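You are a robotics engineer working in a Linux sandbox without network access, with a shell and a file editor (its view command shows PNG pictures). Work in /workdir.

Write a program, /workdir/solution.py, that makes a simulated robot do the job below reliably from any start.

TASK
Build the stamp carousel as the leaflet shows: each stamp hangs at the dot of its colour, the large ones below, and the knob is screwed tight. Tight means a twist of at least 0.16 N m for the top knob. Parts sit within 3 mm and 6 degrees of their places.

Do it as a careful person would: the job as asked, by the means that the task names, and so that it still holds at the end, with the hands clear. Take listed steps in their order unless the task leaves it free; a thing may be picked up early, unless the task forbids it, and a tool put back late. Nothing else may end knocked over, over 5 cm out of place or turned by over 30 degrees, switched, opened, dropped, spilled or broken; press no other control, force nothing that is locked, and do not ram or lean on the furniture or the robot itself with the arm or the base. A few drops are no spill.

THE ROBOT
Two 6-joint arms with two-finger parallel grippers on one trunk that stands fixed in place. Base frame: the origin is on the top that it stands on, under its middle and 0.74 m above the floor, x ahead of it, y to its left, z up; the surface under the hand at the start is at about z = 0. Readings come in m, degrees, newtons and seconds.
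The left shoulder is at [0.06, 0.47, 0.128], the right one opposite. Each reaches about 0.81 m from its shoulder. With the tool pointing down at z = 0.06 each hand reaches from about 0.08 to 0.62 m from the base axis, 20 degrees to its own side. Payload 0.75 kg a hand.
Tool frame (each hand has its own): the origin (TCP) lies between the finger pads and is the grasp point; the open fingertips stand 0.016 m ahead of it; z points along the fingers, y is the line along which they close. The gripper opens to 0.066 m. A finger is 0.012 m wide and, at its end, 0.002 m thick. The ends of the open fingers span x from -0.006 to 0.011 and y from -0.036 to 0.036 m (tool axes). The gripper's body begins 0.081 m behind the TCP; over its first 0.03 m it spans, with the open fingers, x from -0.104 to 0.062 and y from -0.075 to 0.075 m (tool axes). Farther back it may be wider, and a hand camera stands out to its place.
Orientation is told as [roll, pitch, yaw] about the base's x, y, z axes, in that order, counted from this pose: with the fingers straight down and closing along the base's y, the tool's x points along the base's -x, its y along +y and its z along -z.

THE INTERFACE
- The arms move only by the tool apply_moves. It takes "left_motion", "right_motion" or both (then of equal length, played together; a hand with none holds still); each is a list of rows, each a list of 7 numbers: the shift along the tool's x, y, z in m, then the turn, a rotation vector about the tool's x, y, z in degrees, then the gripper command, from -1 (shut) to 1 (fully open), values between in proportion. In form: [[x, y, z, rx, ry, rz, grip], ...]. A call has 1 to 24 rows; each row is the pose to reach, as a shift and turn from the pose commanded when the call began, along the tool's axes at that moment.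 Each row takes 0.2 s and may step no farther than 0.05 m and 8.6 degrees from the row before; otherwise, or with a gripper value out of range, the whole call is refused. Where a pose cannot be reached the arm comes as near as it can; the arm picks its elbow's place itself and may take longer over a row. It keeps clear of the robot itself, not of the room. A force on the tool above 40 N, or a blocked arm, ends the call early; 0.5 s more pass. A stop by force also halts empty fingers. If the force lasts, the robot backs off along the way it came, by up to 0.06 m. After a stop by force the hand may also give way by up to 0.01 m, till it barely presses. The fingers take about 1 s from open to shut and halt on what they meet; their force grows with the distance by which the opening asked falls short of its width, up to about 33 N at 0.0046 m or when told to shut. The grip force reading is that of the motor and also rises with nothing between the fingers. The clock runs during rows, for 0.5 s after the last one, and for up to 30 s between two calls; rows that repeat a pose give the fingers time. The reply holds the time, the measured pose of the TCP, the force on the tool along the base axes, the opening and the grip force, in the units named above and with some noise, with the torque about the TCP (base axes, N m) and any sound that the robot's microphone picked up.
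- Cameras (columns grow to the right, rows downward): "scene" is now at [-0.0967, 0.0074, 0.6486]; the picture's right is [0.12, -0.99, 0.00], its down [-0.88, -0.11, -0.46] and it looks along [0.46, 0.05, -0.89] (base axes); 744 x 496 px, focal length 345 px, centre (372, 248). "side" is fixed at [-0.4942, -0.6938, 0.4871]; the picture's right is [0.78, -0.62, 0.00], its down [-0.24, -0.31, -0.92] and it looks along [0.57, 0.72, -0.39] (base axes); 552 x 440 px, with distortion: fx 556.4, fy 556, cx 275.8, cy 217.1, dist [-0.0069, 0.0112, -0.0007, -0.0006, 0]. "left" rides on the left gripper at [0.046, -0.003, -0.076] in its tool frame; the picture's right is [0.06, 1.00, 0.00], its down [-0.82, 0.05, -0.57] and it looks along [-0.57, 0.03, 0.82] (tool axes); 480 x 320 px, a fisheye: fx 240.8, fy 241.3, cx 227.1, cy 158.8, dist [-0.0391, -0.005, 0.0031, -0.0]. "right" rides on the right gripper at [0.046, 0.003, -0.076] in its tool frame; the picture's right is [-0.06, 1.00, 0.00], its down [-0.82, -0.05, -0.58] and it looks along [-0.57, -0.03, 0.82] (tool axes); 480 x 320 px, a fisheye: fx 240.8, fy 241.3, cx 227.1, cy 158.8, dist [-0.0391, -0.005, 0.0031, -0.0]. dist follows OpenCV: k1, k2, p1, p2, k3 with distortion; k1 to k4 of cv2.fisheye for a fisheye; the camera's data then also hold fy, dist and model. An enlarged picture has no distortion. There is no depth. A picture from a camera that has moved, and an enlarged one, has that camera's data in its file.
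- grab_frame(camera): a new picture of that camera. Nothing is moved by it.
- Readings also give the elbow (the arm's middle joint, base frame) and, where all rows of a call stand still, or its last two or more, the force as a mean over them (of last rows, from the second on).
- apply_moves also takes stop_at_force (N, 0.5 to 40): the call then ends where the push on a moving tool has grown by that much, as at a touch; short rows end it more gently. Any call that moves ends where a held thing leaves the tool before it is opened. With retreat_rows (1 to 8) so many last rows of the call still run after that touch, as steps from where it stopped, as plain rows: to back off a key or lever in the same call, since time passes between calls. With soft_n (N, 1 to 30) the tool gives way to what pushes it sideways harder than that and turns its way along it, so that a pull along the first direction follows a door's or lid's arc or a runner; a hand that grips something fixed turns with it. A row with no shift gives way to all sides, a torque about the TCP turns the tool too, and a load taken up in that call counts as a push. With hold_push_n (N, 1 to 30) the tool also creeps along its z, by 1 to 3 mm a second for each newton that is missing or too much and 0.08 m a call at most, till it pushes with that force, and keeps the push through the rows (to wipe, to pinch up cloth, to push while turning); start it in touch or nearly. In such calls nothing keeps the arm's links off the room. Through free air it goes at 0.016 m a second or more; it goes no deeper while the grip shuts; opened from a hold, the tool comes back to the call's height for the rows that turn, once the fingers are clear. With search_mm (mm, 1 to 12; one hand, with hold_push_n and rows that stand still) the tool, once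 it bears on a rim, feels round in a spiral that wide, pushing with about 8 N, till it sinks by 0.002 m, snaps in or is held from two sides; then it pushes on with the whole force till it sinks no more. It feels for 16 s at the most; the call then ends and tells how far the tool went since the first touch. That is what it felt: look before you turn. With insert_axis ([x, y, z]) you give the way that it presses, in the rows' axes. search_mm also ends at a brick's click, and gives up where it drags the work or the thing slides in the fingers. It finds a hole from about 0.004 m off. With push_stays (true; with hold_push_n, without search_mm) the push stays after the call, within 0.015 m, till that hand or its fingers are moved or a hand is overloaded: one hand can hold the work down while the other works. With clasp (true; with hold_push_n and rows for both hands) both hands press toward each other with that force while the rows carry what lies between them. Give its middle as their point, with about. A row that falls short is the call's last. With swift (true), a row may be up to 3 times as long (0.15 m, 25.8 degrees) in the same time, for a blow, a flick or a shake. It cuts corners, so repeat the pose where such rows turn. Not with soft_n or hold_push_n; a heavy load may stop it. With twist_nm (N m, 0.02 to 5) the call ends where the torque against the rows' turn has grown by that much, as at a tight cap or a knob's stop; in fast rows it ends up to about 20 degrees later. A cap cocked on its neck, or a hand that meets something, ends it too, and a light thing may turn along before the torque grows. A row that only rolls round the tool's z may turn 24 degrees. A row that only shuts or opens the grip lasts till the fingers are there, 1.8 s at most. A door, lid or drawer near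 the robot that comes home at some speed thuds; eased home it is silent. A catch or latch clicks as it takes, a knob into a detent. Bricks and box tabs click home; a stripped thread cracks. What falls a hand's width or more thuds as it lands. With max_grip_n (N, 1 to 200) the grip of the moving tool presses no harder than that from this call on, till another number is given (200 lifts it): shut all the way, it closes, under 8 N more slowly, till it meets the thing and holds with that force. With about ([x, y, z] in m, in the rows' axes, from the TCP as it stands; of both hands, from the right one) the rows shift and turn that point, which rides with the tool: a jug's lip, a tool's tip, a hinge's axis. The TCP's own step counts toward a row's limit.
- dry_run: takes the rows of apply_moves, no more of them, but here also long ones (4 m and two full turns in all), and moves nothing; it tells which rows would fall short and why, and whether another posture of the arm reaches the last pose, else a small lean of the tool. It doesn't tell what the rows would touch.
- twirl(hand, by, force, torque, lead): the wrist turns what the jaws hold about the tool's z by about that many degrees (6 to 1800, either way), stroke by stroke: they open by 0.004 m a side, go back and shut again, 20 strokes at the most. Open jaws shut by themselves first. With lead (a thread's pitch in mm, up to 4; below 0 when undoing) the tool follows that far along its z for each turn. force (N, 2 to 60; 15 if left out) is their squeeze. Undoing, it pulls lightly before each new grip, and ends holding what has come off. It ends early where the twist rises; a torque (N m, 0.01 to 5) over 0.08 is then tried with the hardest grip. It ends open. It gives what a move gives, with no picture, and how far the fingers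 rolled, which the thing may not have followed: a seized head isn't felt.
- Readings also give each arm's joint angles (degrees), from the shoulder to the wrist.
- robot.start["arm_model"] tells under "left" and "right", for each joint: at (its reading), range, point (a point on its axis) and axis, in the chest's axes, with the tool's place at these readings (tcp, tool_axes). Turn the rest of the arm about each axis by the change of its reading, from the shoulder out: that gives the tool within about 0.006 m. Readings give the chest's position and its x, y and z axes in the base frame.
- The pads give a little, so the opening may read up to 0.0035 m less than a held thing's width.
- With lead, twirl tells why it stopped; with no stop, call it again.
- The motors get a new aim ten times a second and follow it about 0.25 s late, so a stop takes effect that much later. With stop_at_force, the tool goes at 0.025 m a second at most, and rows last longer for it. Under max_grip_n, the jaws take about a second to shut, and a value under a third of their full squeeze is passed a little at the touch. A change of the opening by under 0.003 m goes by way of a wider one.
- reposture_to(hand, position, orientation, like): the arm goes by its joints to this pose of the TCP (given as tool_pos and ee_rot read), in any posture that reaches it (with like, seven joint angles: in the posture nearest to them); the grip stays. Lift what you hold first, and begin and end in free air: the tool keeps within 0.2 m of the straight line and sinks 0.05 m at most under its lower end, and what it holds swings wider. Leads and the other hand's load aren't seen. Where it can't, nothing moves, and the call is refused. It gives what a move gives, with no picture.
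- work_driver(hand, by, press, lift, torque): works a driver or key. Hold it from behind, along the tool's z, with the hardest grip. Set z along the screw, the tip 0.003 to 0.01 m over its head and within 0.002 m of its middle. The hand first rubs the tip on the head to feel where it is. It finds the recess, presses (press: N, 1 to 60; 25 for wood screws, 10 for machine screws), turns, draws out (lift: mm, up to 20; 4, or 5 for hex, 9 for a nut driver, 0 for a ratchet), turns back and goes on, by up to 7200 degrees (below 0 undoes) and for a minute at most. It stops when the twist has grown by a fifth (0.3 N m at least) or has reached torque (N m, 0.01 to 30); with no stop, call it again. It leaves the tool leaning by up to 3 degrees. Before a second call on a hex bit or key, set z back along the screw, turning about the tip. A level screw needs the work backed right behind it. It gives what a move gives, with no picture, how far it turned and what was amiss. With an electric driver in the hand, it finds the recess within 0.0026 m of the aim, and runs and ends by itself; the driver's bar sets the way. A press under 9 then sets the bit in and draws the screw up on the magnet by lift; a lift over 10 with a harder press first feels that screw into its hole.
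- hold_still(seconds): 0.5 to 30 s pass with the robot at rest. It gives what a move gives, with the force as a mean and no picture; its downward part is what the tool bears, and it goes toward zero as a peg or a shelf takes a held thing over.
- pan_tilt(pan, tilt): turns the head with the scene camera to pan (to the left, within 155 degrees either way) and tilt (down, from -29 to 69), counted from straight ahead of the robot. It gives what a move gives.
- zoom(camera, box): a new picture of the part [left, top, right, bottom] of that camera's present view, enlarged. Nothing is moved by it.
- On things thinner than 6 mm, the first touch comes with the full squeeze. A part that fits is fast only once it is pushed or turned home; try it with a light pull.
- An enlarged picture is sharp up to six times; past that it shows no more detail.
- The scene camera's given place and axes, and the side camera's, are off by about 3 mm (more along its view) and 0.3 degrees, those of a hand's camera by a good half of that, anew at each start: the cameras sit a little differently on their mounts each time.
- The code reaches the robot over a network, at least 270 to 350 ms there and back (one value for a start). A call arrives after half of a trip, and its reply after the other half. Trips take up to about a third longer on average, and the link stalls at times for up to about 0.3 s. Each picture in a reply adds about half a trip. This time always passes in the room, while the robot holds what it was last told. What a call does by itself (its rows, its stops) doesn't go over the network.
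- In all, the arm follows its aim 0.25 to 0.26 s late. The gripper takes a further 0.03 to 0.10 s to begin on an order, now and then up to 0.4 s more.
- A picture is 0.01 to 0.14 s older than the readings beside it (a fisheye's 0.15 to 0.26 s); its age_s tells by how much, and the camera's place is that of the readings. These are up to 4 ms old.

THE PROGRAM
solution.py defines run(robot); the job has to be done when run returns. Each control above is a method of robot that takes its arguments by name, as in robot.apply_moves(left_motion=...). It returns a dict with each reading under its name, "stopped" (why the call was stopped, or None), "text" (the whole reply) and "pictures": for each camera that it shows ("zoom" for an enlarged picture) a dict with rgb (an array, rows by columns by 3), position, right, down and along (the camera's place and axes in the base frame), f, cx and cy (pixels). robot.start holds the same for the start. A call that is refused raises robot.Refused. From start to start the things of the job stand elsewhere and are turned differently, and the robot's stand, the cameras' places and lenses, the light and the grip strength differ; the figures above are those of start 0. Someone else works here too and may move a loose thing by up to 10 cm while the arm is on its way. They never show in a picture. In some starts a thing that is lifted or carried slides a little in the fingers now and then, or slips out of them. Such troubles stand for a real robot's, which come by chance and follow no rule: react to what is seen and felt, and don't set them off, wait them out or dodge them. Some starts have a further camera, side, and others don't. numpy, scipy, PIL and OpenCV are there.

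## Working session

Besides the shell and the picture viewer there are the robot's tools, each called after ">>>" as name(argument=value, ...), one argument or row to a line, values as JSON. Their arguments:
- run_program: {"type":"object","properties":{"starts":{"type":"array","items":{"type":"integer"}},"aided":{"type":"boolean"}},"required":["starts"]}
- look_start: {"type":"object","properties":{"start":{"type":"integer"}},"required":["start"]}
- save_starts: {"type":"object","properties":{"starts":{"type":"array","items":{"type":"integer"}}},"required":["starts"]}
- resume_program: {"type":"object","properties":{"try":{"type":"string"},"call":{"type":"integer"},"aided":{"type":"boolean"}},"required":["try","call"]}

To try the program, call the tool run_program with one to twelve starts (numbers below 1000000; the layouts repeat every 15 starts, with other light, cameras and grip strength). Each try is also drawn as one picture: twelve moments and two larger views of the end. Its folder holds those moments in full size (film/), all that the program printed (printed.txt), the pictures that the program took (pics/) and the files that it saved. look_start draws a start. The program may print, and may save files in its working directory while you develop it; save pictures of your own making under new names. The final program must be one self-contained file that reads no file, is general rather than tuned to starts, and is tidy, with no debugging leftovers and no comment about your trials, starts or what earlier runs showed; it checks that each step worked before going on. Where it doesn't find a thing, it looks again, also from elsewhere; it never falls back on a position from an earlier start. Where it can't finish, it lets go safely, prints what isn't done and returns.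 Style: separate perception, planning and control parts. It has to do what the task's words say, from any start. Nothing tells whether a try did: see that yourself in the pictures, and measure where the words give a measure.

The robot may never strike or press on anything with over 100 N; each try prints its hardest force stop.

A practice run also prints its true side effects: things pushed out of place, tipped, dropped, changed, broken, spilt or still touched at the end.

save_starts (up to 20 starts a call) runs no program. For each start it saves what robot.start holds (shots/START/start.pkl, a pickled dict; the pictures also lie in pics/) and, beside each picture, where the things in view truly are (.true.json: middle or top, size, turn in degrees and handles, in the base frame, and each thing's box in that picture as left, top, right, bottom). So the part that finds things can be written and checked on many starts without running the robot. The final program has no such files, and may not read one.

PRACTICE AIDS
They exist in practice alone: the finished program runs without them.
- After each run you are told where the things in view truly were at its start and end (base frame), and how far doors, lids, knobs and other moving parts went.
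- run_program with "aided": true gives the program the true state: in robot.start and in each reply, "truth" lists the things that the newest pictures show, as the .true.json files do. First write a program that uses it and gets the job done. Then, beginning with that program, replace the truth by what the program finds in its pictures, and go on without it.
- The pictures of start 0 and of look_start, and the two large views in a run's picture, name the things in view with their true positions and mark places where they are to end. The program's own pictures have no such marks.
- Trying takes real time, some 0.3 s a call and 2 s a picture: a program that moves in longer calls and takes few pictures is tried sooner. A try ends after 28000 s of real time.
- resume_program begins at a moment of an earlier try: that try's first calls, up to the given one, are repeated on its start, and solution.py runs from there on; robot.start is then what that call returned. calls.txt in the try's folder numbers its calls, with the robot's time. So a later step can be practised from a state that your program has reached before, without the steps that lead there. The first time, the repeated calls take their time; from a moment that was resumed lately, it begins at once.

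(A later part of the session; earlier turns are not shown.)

>>> resume_program(
  try="044_start5",
  call=627,
  aided=true,
)

```text
start 5: the program ran to its end; ended at 1376 s after 181 calls; force stops 0; side effects: none; picture: runs/045_start5/film.png
truly, at the start (base frame, m): carousel foot middle [0.138, 0.009, 0.09], turned -109.0 degrees; short sleeve middle [0.202, 0.169, 0.032], turned -88.0 degrees; large wheel middle [0.141, 0.292, 0.018], turned -63.0 degrees; large stamp middle [0.154, -0.211, 0.035], turned -91.0 degrees; large stamp middle [0.023, -0.269, 0.035], turned -91.0 degrees; large stamp middle [0.088, -0.328, 0.035], turned -91.0 degrees; large stamp middle [0.22, -0.154, 0.035], turned -91.0 degrees; large stamp middle [0.09, -0.152, 0.035], turned -91.0 degrees; large stamp middle [0.218, -0.271, 0.035], turned -91.0 degrees; large stamp middle [0.024, -0.21, 0.035], turned -91.0 degrees; large stamp middle [0.153, -0.27, 0.035], turned -91.0 degrees; long sleeve middle [0.14, 0.164, 0.037], turned -88.0 degrees; small wheel middle [0.027, 0.193, 0.018], turned -63.0 degrees; small stamp middle [0.023, -0.327, 0.035], turned -91.0 degrees; small stamp middle [0.089, -0.211, 0.035], turned -91.0 degrees; small stamp middle [0.025, -0.152, 0.035], turned -91.0 degrees
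truly, at the end (base frame, m): carousel foot middle [0.137, 0.01, 0.09], turned -110.0 degrees; short sleeve middle [0.138, 0.01, 0.046], turned -105.0 degrees; large wheel middle [0.138, 0.01, 0.08], turned 143.0 degrees; large stamp middle [0.178, 0.063, 0.069], turned 112.0 degrees; large stamp middle [0.129, 0.076, 0.069], turned 64.0 degrees; large stamp middle [0.085, 0.051, 0.069], turned 134.0 degrees; large stamp middle [0.072, 0.002, 0.069], turned -115.0 degrees; large stamp middle [0.098, -0.042, 0.069], turned -153.0 degrees; large stamp middle [0.146, -0.055, 0.069], turned -73.0 degrees; large stamp middle [0.191, -0.029, 0.069], turned -20.0 degrees; large stamp middle [0.204, 0.019, 0.069], turned 143.0 degrees; long sleeve middle [0.138, 0.01, 0.119], turned -95.0 degrees; small wheel middle [0.138, 0.01, 0.158], turned -125.0 degrees; small stamp middle [0.106, 0.032, 0.147], turned 120.0 degrees; small stamp middle [0.108, -0.013, 0.147], turned -46.0 degrees; small stamp middle [0.15, -0.025, 0.147], turned -114.0 degrees
The carousel is built, its knob tight.
```

```bash
cd /workdir && grep -v " fit \|pic " runs/045_start5/log.txt | head -120 | cut -c1-190 | grep -v "^.*glide" | head -70
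```

```text
[627 0s] == hang_next small wheel
[628 0s]     stock resm:1 0.00/0
[628 0s]   -- look_closer red small stamp
[628 0s]     route [[147.0, -74.0, 225.0], [233.0, -137.0, 100.0]] worst [0.1, 0.0, 0.0] 0.5s
[630 1072s]     travel right [ 233. -137.  100.] miss [-0.2  0.7  1.4] q [ 61.   7. 105.   3.  69.  -2.] F [-0.6, 0.6, 3.0] w 31.5
[631 1072s]     seen red small stamp right [239.8 -69.2  10.1] tilt 93.4 yaw 147.7 err [ 5.  -0.5 -0.5] true tilt 92
[631 1072s]     grasp w 13.0 lean 50
[631 1072s]   -- take right red small stamp 
[631 1072s]     route [[233.0, -137.0, 101.0], [203.0, -153.0, 128.0]] worst [0.0, 0.0, 0.0] 1.3s
[633 1081s]     travel right [ 223. -107.   48.] miss [-0.3 -1.1 -0.5] q [  70.    3.  143. -142.   20.  153.] F [-3.2, -5.0, 3.0] w 27.5
[634 1081s]     seen red small stamp right [240.3 -69.3   9.1] tilt 93.2 yaw 148.0 err [ 5.6 -0.6 -1.4] true tilt 92
[636 1085s]     settle 1 [-0.3 -0.1 -0.3] trim [ 0.06 -0.1   0.11 -0.17 -0.05  0.1 ]
[637 1086s]     grip (0, 25) 27.5 F [-2.5, -6.0, 2.3] w 11.2
[638 1088s]   -- set_down right
[638 1088s]     route [[209.0, -144.0, 64.0], [76.0, -209.0, 65.0]] worst [0.0, 0.0, 0.0] 0.9s
[640 1099s]     travel right [  76. -209.   65.] miss [ 2.9 -0.1  0.4] q [107.  15. 118. -27.  91. 150.] F [2.4, -6.4, 1.1] w 11.0 load [ 105.2 -194.3   50. ] tilt 93.3 yaw 55.2 err [13.1 16
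[641 1099s]     UNSEEN red small stamp right
[641 1099s]     held red small stamp right [ -0.6 -35.9  13.8] [  0.1 -57.2] err [ 5.5 -0.7 -0.1] true tilt 94
[644 1104s]     grip (0.028,) 0.1 F [0.3, -4.6, 1.5] w 27.9
[645 1106s]   -- look_closer red small stamp
[645 1106s]     route [[75.0, -184.0, 68.0], [82.0, -276.0, 100.0]] worst [0.0, 0.0, 0.0] 0.5s
[647 1113s]     travel right [  82. -276.  100.] miss [1.2 0.3 0.2] q [ 82. -27. 141.   3.  68.  -2.] F [-2.0, 5.4, 1.5] w 27.9
[648 1113s]     seen red small stamp right [ 102.6 -194.5   18.9] tilt 92.0 yaw 69.5 err [ 5.  -1.3  0.9] true tilt 92
[648 1113s]     grasp w 16.8 lean 34
[648 1113s]   -- take right red small stamp 
[648 1113s]     route [[83.0, -277.0, 101.0], [68.0, -252.0, 58.0]] worst [0.0, 0.0, 0.0] 0.5s
[650 1120s]     travel right [  68. -252.   58.] miss [0.7 0.8 1.5] q [110. -31. 160. -44.  39.  85.] F [0.2, 3.8, 1.8] w 31.9
[651 1120s]     seen red small stamp right [ 102.7 -194.5   18.6] tilt 92.3 yaw 66.7 err [ 5.2 -1.3  0.6] true tilt 92
[653 1124s]     grip (0, 25) 26.4 F [-2.7, 0.0, 3.1] w 15.6
[654 1126s]   -- set_down right
[654 1126s]     route [[73.0, -246.0, 46.0], [98.0, -209.0, 85.0]] worst [0.0, 0.0, 0.0] 0.5s
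[656 1132s]     travel right [  98. -209.   85.] miss [ 0.2 -1.9 -0.5] q [ 64.  22. 107.  25. 107.  19.] F [-4.0, -6.6, 0.9] w 15.6 load [  88.6 -219.    37.5] tilt 0.6 yaw -141.4 err [ 3.4 
[657 1132s]     held red small stamp right [ 0.2 -0.1  1.5] [52.9  0.8] err [ 6.   0.3 -1. ] true tilt 10
[660 1138s]     grip (0.0318,) 0.1 F [-5.2, -10.7, 25.5] w 31.7
[661 1140s]   -- take right red small stamp 
[661 1140s]     route [[113.0, -199.0, 117.0], [90.0, -216.0, 117.0]] worst [0.0, 0.0, 0.0] 0.6s
[663 1146s]     travel right [  90. -216.   92.] miss [ 0.7 -0.4  2.1] q [ 82. -21. 138.   3.  54.  -2.] F [0.8, 0.8, 3.4] w 31.7
[664 1146s]     seen red small stamp right [  89.2 -216.9    7.5] tilt 0.2 yaw -141.5 err [ 5.3 -0.9 -1. ] true tilt 0
[666 1149s]     settle 1 [1.1 0.3 0.5] trim [ 0.11 -0.07  0.1  -0.16 -0.03  0.18]
[667 1151s]     grip (0, 25) 27.1 F [0.7, 2.2, 3.0] w 15.6
[669 1152s]     held red small stamp right [-0.9 -0.  -0.4] [-9.9 -0.5] err [ 5.5 -1.8 -0.2] true tilt 1
[669 1152s]     route [[90.0, -218.0, 83.0], [89.0, -87.0, 207.0]] worst [0.0, 0.0, 1.1] 0.6s
[671 1158s]     travel right [ 93. -37. 182.] miss [-0.7 -1.6  1.1] q [85.  7. 89.  2. 75.  1.] F [-0.5, -8.7, -2.9] w 15.6 load [ 91.7 -38.4 129.6] tilt 0.5 yaw -141.7 err [ 4.9 -0.4 -0.9] 
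[672 1158s]     held red small stamp right [-0.8 -0.1 -0.5] [-9.8 -0.4] err [ 5.1 -1.1 -0.6] true tilt 0
[672 1158s]     seen small wheel right [143.3   8.4 148. ] tilt 0.4 yaw 5.7 err [ 4.5 -0.6  0. ] true tilt 0
[675 1163s]     held red small stamp right [-0.7 -0.2 -0.7] [-9.9 -0.1] err [ 4.7 -1.1 -0.9] true tilt 1
[675 1163s]     seen small wheel right [143.3   8.3 148. ] tilt 0.5 yaw 5.9 err [ 4.5 -0.6  0. ] true tilt 0
[676 1165s]     settle 1 [-0.1 -0.6 -0.4] trim [ 0.07 -0.08  0.1  -0.1  -0.09  0.11]
[678 1168s]     grip (0.0318,) 0.1 F [-1.3, 1.7, 2.6] w 31.7
[680 1169s]     seen small wheel right [143.3   8.3 148. ] tilt 0.5 yaw 5.9 err [ 4.5 -0.7  0. ] true tilt 0
[680 1169s]     hung red small stamp right rad/tan/z [-0.9  0.1  0. ] tilt 0.2 err [ 4.9 -1.4 -1.2] true tilt 0
[680 1169s] == inspect small wheel
[680 1169s]     route [[110.0, -66.0, 249.0], [287.0, -364.0, 180.0]] worst [0.3, 0.0, 0.0] 0.6s
[682 1175s]     travel right [ 287. -364.  180.] miss [ 0.6  0.5 -0.1] q [ 24. -20. 120.   3.  82.  -2.] F [5.3, 3.0, 2.6] w 31.7
[683 1175s]     seen foot scene [143.    8.7   0. ] tilt 0.1 yaw -0.0 err [ 5.  -0.2  0.5] true tilt 0
[683 1175s]     seen small wheel scene [143.1   9.1 148. ] tilt 0.3 yaw 6.0 err [4.3 0.2 0. ] true tilt 0
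[683 1175s]     seen large wheel scene [142.9   8.9  70.2] tilt 0.2 yaw -125.6 err [ 3.8 -0.1  0.2] true tilt 0
[684 1175s]     stock kn:55 0.92/99
[685 1175s]     stock whsm:56 0.92/97 resm:57 0.99/100 yesm:58 1.00/68 grsm:59 0.99/71 blsm:60 0.97/66
[686 1175s]     seen small wheel scene [143.1   9.1 148.1] tilt 0.2 yaw 6.0 err [4.3 0.2 0.1] true tilt 0
[686 1175s]     hung white small stamp scene rad/tan/z [ 0.8 -0.7 -0. ] tilt 0.0 err [ 4.2 -0.9 -1.3] true tilt 0
[686 1175s]     hung red small stamp scene rad/tan/z [-0.7  0.4  0. ] tilt 0.0 err [ 4.8 -0.9 -1.4] true tilt 0
[686 1175s]     hung yellow small stamp scene rad/tan/z [-0.3  0.1 -0. ] tilt 0.0 err [ 4.5 -0.  -1.5] true tilt 0
[686 1175s]     hung green small stamp scene rad/tan/z [0.2 0.3 0. ] tilt 0.0 no truth
[686 1175s]     hung blue small stamp scene rad/tan/z [ 1.3 -0.6  0. ] tilt 0.0 no truth
[686 1175s] == hang_next small wheel
[686 1175s]   -- take left blue small stamp 
[686 1175s]     route [[287.0, 364.0, 179.0], [152.0, 47.0, 203.0]] worst [0.0, 0.0, 0.0] 0.6s
[688 1187s]     travel left [152.  47. 203.] miss [-1.5 -0.6 -1.1] q [-78.   8.  86.   0.  77.   4.] F [-0.8, 7.7, -2.7] w 32.6
[689 1187s]     hung blue small stamp left rad/tan/z [ 1.3 -0.6  0. ] tilt 0.0 no truth
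```

View /workdir/runs/045_start5/film.png

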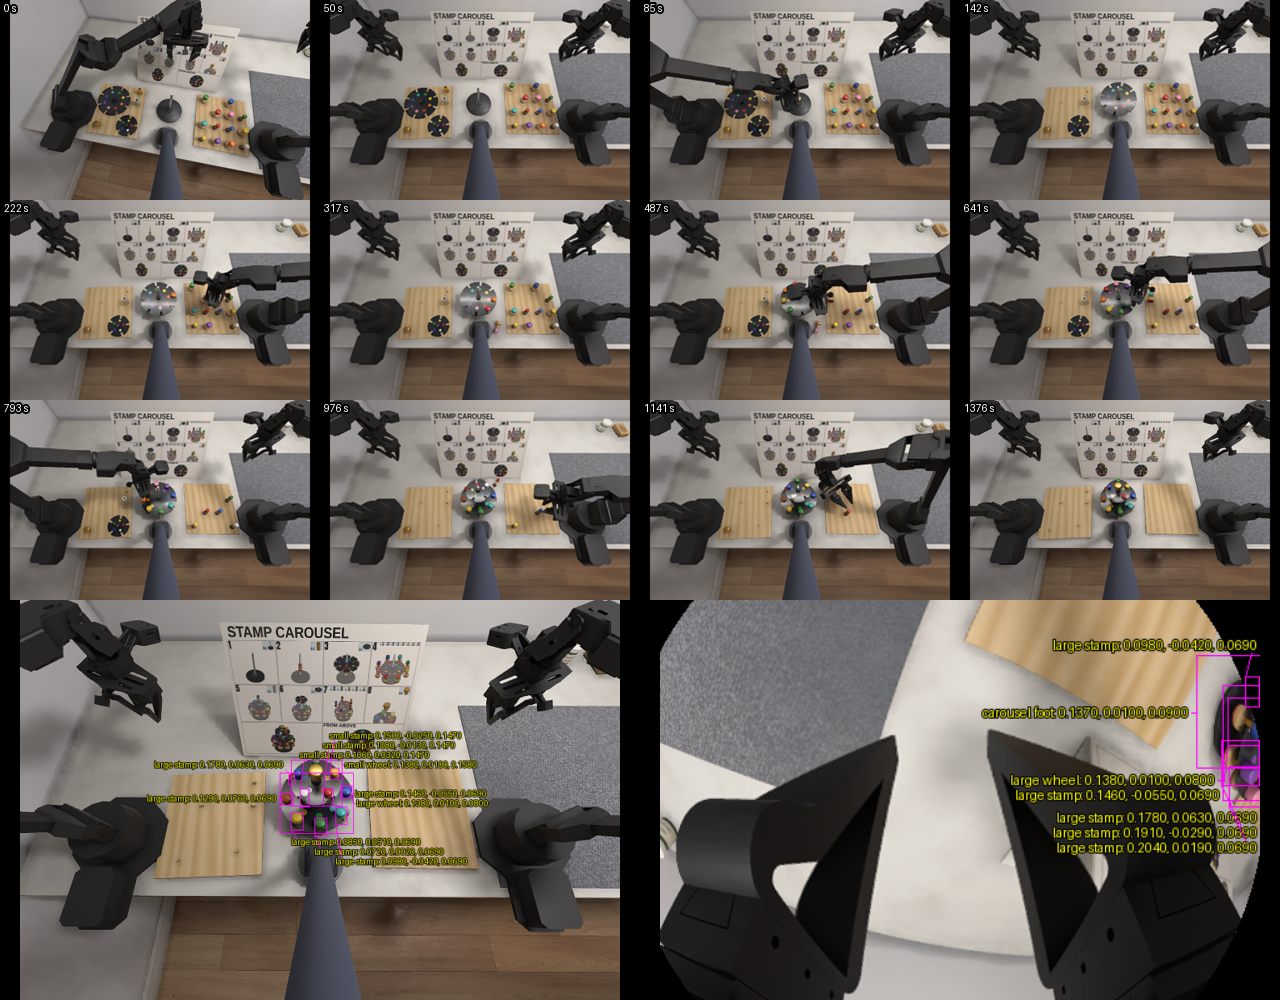

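```bash
cd /workdir && cp -r src old/src10 && cat src/70_arm.py src/80_steps.py
```

```text
# =============================================================================
# Control: one arm with its gripper and camera
# =============================================================================


class Setback(Exception):
    """A step did not work as planned."""


class Arm:
    """Moves a hand to true poses, making up for sag and friction in the joints."""

    SAG = np.array([0, -0.165, -0.19, -0.5, -0.6, 0]) * DEG
    FRICTION = np.array([0.26, 0.14, 0.04, 0.05, 0.1, 0.12]) * DEG
    FRICTION_PER_LOAD = np.array([0, 0.078, 0.12, 0, 0, 0]) * DEG

    def __init__(self, robot, world, hand):
        self.robot, self.world, self.hand = robot, world, hand
        self.tool, self.camera = world.tools[hand], world.cameras[hand]
        self.chain = self.tool.chain
        self.command = self.tool.reading
        self.in_step = False
        self.opening = self.girth = OPEN_WIDTH
        self.trim = np.zeros(6)
        self.twist = 0.0

    @property
    def pose(self):
        return self.tool.pose

    @property
    def load(self):
        return next((part for part in self.world.parts if part.parent is self.tool), None)

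    @property
    def on_rim(self):
        """Whether the fingers are set for a wheel's rim."""
        return self.girth == RIM_WIDTH

    def upheld(self, q, drive=0):
        """The angles to command so that joints moving in the sense of drive come to rest at q."""
        load = self.chain.loads(q)
        return q + self.SAG * load + drive * (self.FRICTION + self.FRICTION_PER_LOAD * abs(load))

    def resync(self):
        """Makes the commanded pose known again; only in free air."""
        if not self.in_step:
            pose = self.chain.pose(self.upheld(self.tool.q))
            angles = Rotation.from_matrix(pose.R @ TOOL_DOWN).as_euler("xyz", degrees=True)
            self.tool.read(self.robot.reposture_to(hand=self.hand, position=pose.p.tolist(),
                                                   orientation=angles.tolist()))
            self.command, self.in_step = pose, True

    def rows(self, commands):
        """The argument that gives the robot poses as the motors read them, one row each."""
        grip = float(np.clip(2 * self.opening / OPEN_WIDTH - 1, -1, 1))
        rows, last = [], np.zeros(3)
        for pose in commands:
            step = self.command.inv() @ pose
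            short_way = rotvec(step.R) / DEG
            last = min(short_way, short_way - 360 * unit(short_way), key=lambda v: norm(v - last))
            rows.append([*step.p.tolist(), *last.tolist(), grip])
        return {f"{self.hand}_motion": rows}

    def hindrance(self, reply, commands):
        """What a reply tells of a row that failed, if any; that row's posture is then barred."""
        failed = re.search(r"(?:stopped in |\()row (\d+)(?:: .*short by| \().*", reply["text"])
        if failed:
            self.tool.barred.append(self.chain.joints(commands[:int(failed[1])][-1]))
        return reply.get("stopped") or (failed and f"the {self.hand} arm falls short {failed[0]}")

    def send(self, commands, **options):
        """Plays poses, and raises a setback if the move is cut short or the load is lost."""
        for batch in itertools.batched(commands, 24):
            reply = self.robot.apply_moves(**self.rows(batch), **options)
            self.tool.read(reply)
            self.command = batch[-1]
            self.twist = -np.dot(reply[f"{self.hand}_ft_torque"], self.tool.reading.axis)
            trouble = self.hindrance(reply, batch)
            if trouble or norm(self.command.p - self.tool.reading.p) > 0.04:
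                trouble = trouble or f"the {self.hand} arm has not followed"
                self.command, self.in_step = self.chain.pose(self.upheld(self.tool.q)), False
            if (part := self.load) and not self.feels_part():
                trouble = f"the {part.name} slipped out of the {self.hand} hand"
                self.world.lose(part)
                self.open_for(self.girth)
            if trouble:
                self.tool.read(self.robot.apply_moves(**self.rows([self.command])))
                raise Setback(trouble)

    @contextmanager
    def leaving_by(self, way):
        """Backs the hand out through the poses of way() if what is done within fails."""
        try:
            yield
        except Setback:
            self.glide(*way())
            raise

    def follow(self, path, **options):
        """Goes through motor angles, one row each."""
        commands, last, drive = [self.command], self.tool.q, np.zeros(6)
        for q in path:
            drive = np.clip(drive + (q - last) / (0.04 * DEG), -1, 1)
            aim = self.chain.pose(self.upheld(q, drive) + self.trim)
            commands += commands[-1].towards(aim, 0.045, 8.4 * DEG)
            last = q
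        self.send(commands[1:], **options)

    def travel(self, goal, margin=0.015):
        """Goes to a pose by a way that keeps the hand and its load clear."""
        width = self.tool.width if self.load else max(self.tool.width, self.opening)
        for _ in range(5):
            corners = Planner(self.world, self.hand, width, self.load, margin=margin).route(goal)
            path = [q for a, b in itertools.pairwise([self.tool.q, *corners])
                    if abs(b - a).max() > 1e-6
                    for q in joint_steps(self.chain, a, b, 0.025, 7 * DEG)]
            if not path or self.can_follow(path):
                return self.follow(path)
        raise Setback(f"the {self.hand} arm finds no way")

    def can_follow(self, path):
        poses = [self.chain.pose(self.upheld(q)) for q in path[::-(len(path) // 24 + 1)][::-1]]
        return not self.hindrance(self.robot.dry_run(**self.rows(poses)), poses)

    def glide(self, *poses, pace=0.008, **options):
        """Goes along straight lines through poses, at most pace metres a row."""
        self.follow([self.tool.joints(pose) for a, b in itertools.pairwise([self.pose, *poses])
                     for pose in a.towards(b, pace, 5 * DEG)], **options)

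    def settle(self, pose, point, sideways, upright, tries=3):
        """Nudges a point of the tool to within so many mm of its place; how far off it stays."""
        goal = pose(point)
        for _ in range(tries):
            now = self.pose
            miss, askew = goal - now(point), now.step_to(pose)[3:]
            if (norm(miss[:2]) < sideways * MM and abs(miss[2]) < upright * MM
                    and norm(askew) < 1.2 * DEG):
                break
            askew *= max(0, 1 - 0.25 * DEG / max(norm(askew), 1e-9))
            q = self.tool.joints(now.turned(askew, now(point)) + miss)
            self.follow([q])
            self.trim = np.clip(0.8 * self.trim + 0.2 * (q - self.tool.q), -0.3 * DEG, 0.3 * DEG)
        return norm(goal - self.pose(point))

    def roll(self, degrees):
        """Turns the wrist about the fingers' axis."""
        steps = np.linspace(0, degrees, 2 + int(abs(degrees) / 20))[1:]
        self.send([self.command @ Pose(R=turn(UP * step * DEG)) for step in steps])

    def grip(self, opening, force=None):
        self.opening = opening
        self.send([self.command], **({"max_grip_n": force} if force else {}))

    def open_for(self, girth):
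        """Has the fingers open, in the next move, for a part that is so wide."""
        self.girth, self.opening = girth, opening_for(girth)

    def release(self):
        self.grip(opening_for(self.girth))

    def feels_part(self):
        """Whether the fingers stand about as far apart as the part is wide."""
        return abs(self.tool.width + 1 * MM - self.girth) < 4 * MM

    def holds_well(self):
        """Whether the load sits in the fingers about as it is meant to."""
        part = self.load
        if isinstance(part, Wheel):
            return not self.on_rim
        askew = min(norm(part.local.axis - leaning(0, lean * DEG)[2]) for lean in part.kind.leans)
        slid = self.pose.inv()(part.handle) - part.kind.pad
        return askew < 12 * DEG and norm(slid / [7, 7, 4.5]) < MM


# =============================================================================
# Control: the steps of the leaflet
# =============================================================================


class Threader:
    """Puts sleeves, wheels and the knob over the post."""

    OVERLAP = 7.5 * MM

    def __init__(self, handler):
        self.handler, self.world, self.foot = handler, handler.world, handler.world.foot
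        self.arm = self.part = self.towards = self.aside = None

    def at(self, height, aside=(0, 0, 0)):
        """The tool's pose that has the held part on the post's line at a height."""
        return carrying(self.part.local, Pose(self.foot.pose(UP * height) + aside), self.towards)

    def look(self):
        """Sees the held part and the post's tip from the hand and from the head."""
        world, tip = self.world, self.foot.pose(UP * POST_TOP)
        view = self.arm.camera.view([tip + UP * 0.045, tip - UP * 0.02], 0.025)
        self.handler.check_load(self.arm, view)
        seen = world.sight(view, self.foot, slack=spread([2, 2, 0], 0))
        if world.small_wheel.fitted:
            seen = world.sight_wheel(view, world.small_wheel) or seen
        else:
            world.sight(world.overhead.view(self.part.skin, 0.01), self.part)
        if not seen and not isinstance(self.part, Wheel):
            raise Setback(f"the post does not show under the {self.part.name}")

    def start(self, part):
        """Gets a part's bore over the post's tip."""
        handler, world, foot = self.handler, self.world, self.foot
        arm = handler.fetch(part, foot.pose(UP * (POST_TOP + 0.008)), handler.arms.values())
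        self.arm, self.part = arm, part
        foot.loosen(spread([1, 1, 0], 0))
        world.sight(world.overhead.view(foot.skin, 0.005), foot, slack=spread([5, 5, 0], 0))
        self.towards = Planner(world, arm.hand, load=part, ignoring=[foot]).best_facing(
            Pose(foot.pose(UP * (POST_TOP + 0.01))))[1]
        arm.travel(self.at(POST_TOP + 0.022))
        self.check_load()
        for _ in range(2):
            arm.glide(self.at(POST_TOP + 0.007))
            for _ in range(2):
                self.look()
                arm.settle(self.at(POST_TOP + 0.006), part.local.p, 1.0, 2, tries=2)
            with arm.leaving_by(self.way_up):
                if self.feel_in():
                    return
            arm.glide(*self.way_up())
        raise Setback(f"the {part.name} does not go over the post")

    def feel_in(self):
        """Comes down on the tip and rubs round in a spiral till the part sinks; whether it did."""
        spiral = [(0.8 + 0.11 * a) * MM * heading(a) for a in np.arange(27) * 40 * DEG]
        for asides in [[np.zeros(3)], *itertools.batched(spiral, 3)]:
            self.arm.glide(*(self.at(POST_TOP - self.OVERLAP, a) for a in asides), pace=0.003)
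            self.aside = np.mean(asides, axis=0)
            if self.started:
                self.check_load()
                break
        return self.started

    @property
    def started(self):
        bottom = self.foot.pose.inv()(self.part.pose.p)
        return bottom[2] < POST_TOP - 4 * MM and norm(bottom[:2]) < 5 * MM

    def check_load(self):
        self.handler.check_load(self.arm, self.arm.camera.view(self.part.skin, 0.01))

    def way_up(self):
        return [self.arm.pose + UP * max(POST_TOP + 0.015 - self.part.pose.p[2], 0.01)]

    def thread(self, part):
        """Leads a sleeve or wheel down the post in a light grip, and sees that it is seated."""
        world, foot = self.world, self.foot
        self.start(part)
        arm = self.arm
        clearance = Planner(world, arm.hand, opening_for(arm.girth), ignoring=[part], margin=0.003)
        heights = np.arange(part.kind.seat + 3, 160, 3) * MM
        lowest = max([heights[0]] + [h + 3 * MM for h in heights
                                     if clearance.cost(self.at(h)) > UNFIT])
        with arm.leaving_by(self.way_up):
            arm.grip(0, LIGHT_GRIP)
            self.lower(lowest)
        seat = Pose(UP * part.kind.seat * MM, turn(UP * (part.pose.yaw - foot.pose.yaw)))
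        part.place(foot, seat, spread(0.2, [0.4, 0.4, 4 * isinstance(part, Wheel)]))
        arm.release()
        back = -unit(flat(arm.pose.axis))
        arm.glide(arm.pose + 0.02 * back + UP * 0.01, arm.pose + 0.05 * back + UP * 0.035,
                  pace=0.012)
        self.handler.park()
        if not world.sight(world.overhead.view(part.skin, 0.01), part, least=0.45):
            world.lose(part)
            raise Setback(f"the {part.name} does not show on its seat")

    def stand_knob(self):
        """Leaves the knob standing on the start of its thread."""
        knob = self.world.knob
        self.start(knob)
        knob.place(self.foot, Pose(UP * KNOB.seat * MM), spread([0.4, 0.4, 1.5], [1, 1, 0]))
        self.arm.release()
        self.arm.glide(self.arm.pose + HOVER)

    def lower(self, lowest):
        """Goes down in short stretches, feeling sideways where the part catches."""
        catches = 0
        while (height := self.part.pose.p[2]) > lowest + 5 * MM:
            if catches > 6:
                self.arm.grip(0, FIRM_GRIP)
                raise Setback(f"the {self.part.name} sticks on the post")
            stretch = 0.007 if catches else 0.012 if height > 0.16 else 0.03
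            feeler = 2 * MM * heading(2.5 * catches) * (catches > 0)
            goal = max(lowest, height - stretch)
            self.arm.glide(self.at(goal, self.aside + feeler), pace=0.005)
            if height > 0.16:
                self.check_load()
            catches = catches + 1 if self.part.pose.p[2] > goal + 3.5 * MM else 0


class Hanger:
    """Hangs the stamps of one wheel."""

    NUDGE = 1.6 * MM

    def __init__(self, handler, wheel):
        self.handler, self.world, self.wheel = handler, handler.world, wheel
        self.plans = {arm: Hanging(self.world, hand, wheel) for hand, arm in handler.arms.items()}
        self.arm = handler.stamp_arm
        self.stamp = self.course = None

    @property
    def plan(self):
        return self.plans[self.arm]

    def at(self, angle, *where):
        return carrying(self.stamp.local, self.plan.place(angle, *where), self.course.facing(angle))

    def look(self):
        """Sees the held stamp and the wheel in one picture."""
        view = self.arm.camera.view([self.wheel.pose.p, *self.stamp.skin], 0.025)
        if self.stamp.held:
            self.handler.check_load(self.arm, view)
        if not self.world.sight_wheel(view, self.wheel):
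            raise Setback(f"the {self.wheel.name} does not stand as expected")
        return view

    def way_out(self):
        if not self.stamp.held:
            return [self.arm.pose + HOVER]
        angle = wrap(bearing(self.stamp.pose.p - self.wheel.pose.p) - self.plan.station)
        return [self.at(angle, self.wheel.plate.seat + 2 * MM), self.at(angle, self.plan.outside)]

    def choose(self):
        """Settles the stamp to go on with, and the arm; either arm may put a hung stamp right."""
        due = self.wheel.due
        if not any(stamp.held or stamp.fitted for stamp in due):
            self.handler.take_stock([stamp for wheel in self.world.wheels
                                     for stamp in wheel.stamps if stamp.loose])
            self.handler.find(*due)
        cost, self.arm, self.stamp = min(
            ((costs[0], arm, stamp) for arm, plan in self.plans.items()
             for stamp, costs in plan.efforts(due).items()
             if arm is self.arm or (stamp.fitted and stamp in due)), key=lambda choice: choice[0])
        if cost == np.inf:
            raise Setback(f"no free slot of the {self.wheel.name} can be reached")

    def hang_next(self):
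        self.choose()
        arm, plan, stamp = self.arm, self.plan, self.stamp
        if arm.load and arm.load is not stamp:
            self.handler.set_down(arm)
        if stamp.fitted:
            self.take_in_slot()
        else:
            self.handler.fetch(stamp, plan.place(0, plan.outside, 0.05).p, [arm])
            self.course = plan.course(stamp, stamp.local)
            self.line_up()
        with arm.leaving_by(self.way_out):
            self.slide_home(self.course.release)
        self.let_go()

    def take_in_slot(self):
        """Takes a stamp that hangs already, with the hand facing as its course needs."""
        stamp, plan = self.stamp, self.plan
        grasp = next(standing_grasps(stamp, 0, stamp.kind.leans))
        hold = grasp.pose.inv() @ stamp.pose
        self.handler.park(but=self.arm)
        self.course = plan.course(stamp, hold)
        grasp.pose = carrying(hold, stamp.pose, self.course.facing(plan.angle(stamp)))
        self.wheel.crept.discard(stamp)
        self.handler.take(self.arm, stamp, grasp, lift=6 * MM)

    def line_up(self):
        """Brings the stamp's neck before the mouth of its slot."""
        arm, plan, stamp = self.arm, self.plan, self.stamp
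        arm.travel(self.at(plan.angle(stamp), plan.outside))
        self.look()
        mouth = self.at(plan.angle(stamp), self.wheel.plate.radius + 7 * MM)
        arm.glide(mouth)
        arm.settle(mouth, stamp.local(UP * 0.024), 1.5, 2)

    def slide_home(self, release):
        """Slides the neck in, turns the wheel with it, and lowers it against the slot's end."""
        arm, plan, stamp, seat = self.arm, self.plan, self.stamp, self.wheel.plate.seat
        entry = plan.angle(stamp)
        arm.glide(*(self.at(angle, seat + 2.5 * MM) for angle in np.linspace(entry, release, 9)),
                  self.at(release, seat + 0.8 * MM, 6 * MM), pace=0.006)
        self.wheel.spin(release - entry)
        self.look()
        if norm(stamp.misfit[:2]) > 7 * MM:
            raise Setback(f"the {stamp.name} has not gone into its slot")
        release = plan.angle(stamp)
        arm.settle(self.at(release, seat + 0.3 * MM, 5 * MM), stamp.local(UP * HEAD_BOTTOM), 1.2, 2)
        arm.glide(*(self.at(release, seat - self.NUDGE, raised) for raised in (3 * MM, 0)),
                  pace=0.003)

    def let_go(self):
        arm, stamp = self.arm, self.stamp
        stamp.attach(self.wheel)
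        stamp.local = stamp.local + UP * -stamp.misfit[2]
        stamp.loosen(stamp.sway(1, 1.5))
        arm.release()
        arm.glide(arm.pose + UP * 0.028, pace=0.012)
        if not self.world.sight(self.look(), stamp, slack=stamp.sway(2, 5), least=0.5):
            self.world.lose(stamp)
        if not self.wheel.holds(stamp):
            raise Setback(f"the {stamp.name} does not hang right")


class Tightener:
    """Screws down the knob that stands on the post."""

    STROKE = 160
    HOME = 171.2 * MM
    TWIST = 0.3

    def __init__(self, handler):
        self.handler, self.world, self.knob = handler, handler.world, handler.world.knob
        self.arm = handler.nearest_arm(self.knob.handle)
        self.drags = []

    def round_knob(self, R):
        """The tool's pose, with axes near R, that is in line with the post and about the knob."""
        R = turn(swing(R[:, 2], -UP)) @ R
        return Pose(self.knob.handle - R @ KNOB.pad, R)

    def look(self):
        """Sees the knob, against the small wheel; how high it stands on the post."""
        world, knob = self.world, self.knob
        view = self.arm.camera.view(world.small_wheel.skin, 0.005)
        world.foot.loosen(spread([1, 1, 0], [0, 0, 2]))
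        knob.loosen(spread([0.1, 0.1, 1], 0.2))
        world.sight_wheel(view, world.small_wheel)
        if not world.sight(view, knob, slack=knob.sway(2, 3)):
            world.lose(knob)
            raise Setback("the knob does not show on the post")
        return knob.local.p[2]

    def pull_tight(self):
        """Turns on in small steps with a firm grip while the knob resists; whether it got tight."""
        arm, twists = self.arm, []
        arm.grip(0, FIRM_GRIP + 5)
        while len(twists) < 2 or (np.mean(twists[-2:]) > 0.06 and len(twists) < 24):
            arm.roll(3)
            twists.append(arm.twist - np.median(self.drags))
            if sum(twists[-3:]) / 3 >= self.TWIST:
                return True
        return False

    def run_down(self):
        """Turns the knob in a grip light enough to slip at the end, then pulls it tight."""
        arm, heights = self.arm, []
        for stroke in range(1, 25):
            stalled = stroke % 6 == 0 and heights[-1] > max(heights[-5] - 0.7 * MM, self.HOME)
            if not stalled:
                arm.grip((KNOB.grip_width + 10) * MM)
            arm.roll(-self.STROKE / 2 - arm.tool.q[5] / DEG)
            self.drags.append(abs(arm.twist))
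            heights.append(self.look())
            arm.settle(self.round_knob(arm.pose.R), KNOB.pad, 1.2, 1.5)
            if heights[-1] < self.HOME and self.pull_tight():
                return
            arm.grip(0, LIGHT_GRIP)
            arm.roll(self.STROKE / 2 - arm.tool.q[5] / DEG)
        raise Setback("the knob does not get tight")

    def tighten(self):
        arm, knob = self.arm, self.knob
        axes = leaning(bearing(knob.handle - arm.chain.shoulder), 0)
        self.handler.park(but=arm)
        arm.open_for(KNOB.grip_width * MM)
        arm.travel(self.round_knob(axes) + HOVER)
        self.look()
        try:
            arm.glide(self.round_knob(axes))
            self.run_down()
        finally:
            arm.release()
            arm.glide(arm.pose + HOVER)
```

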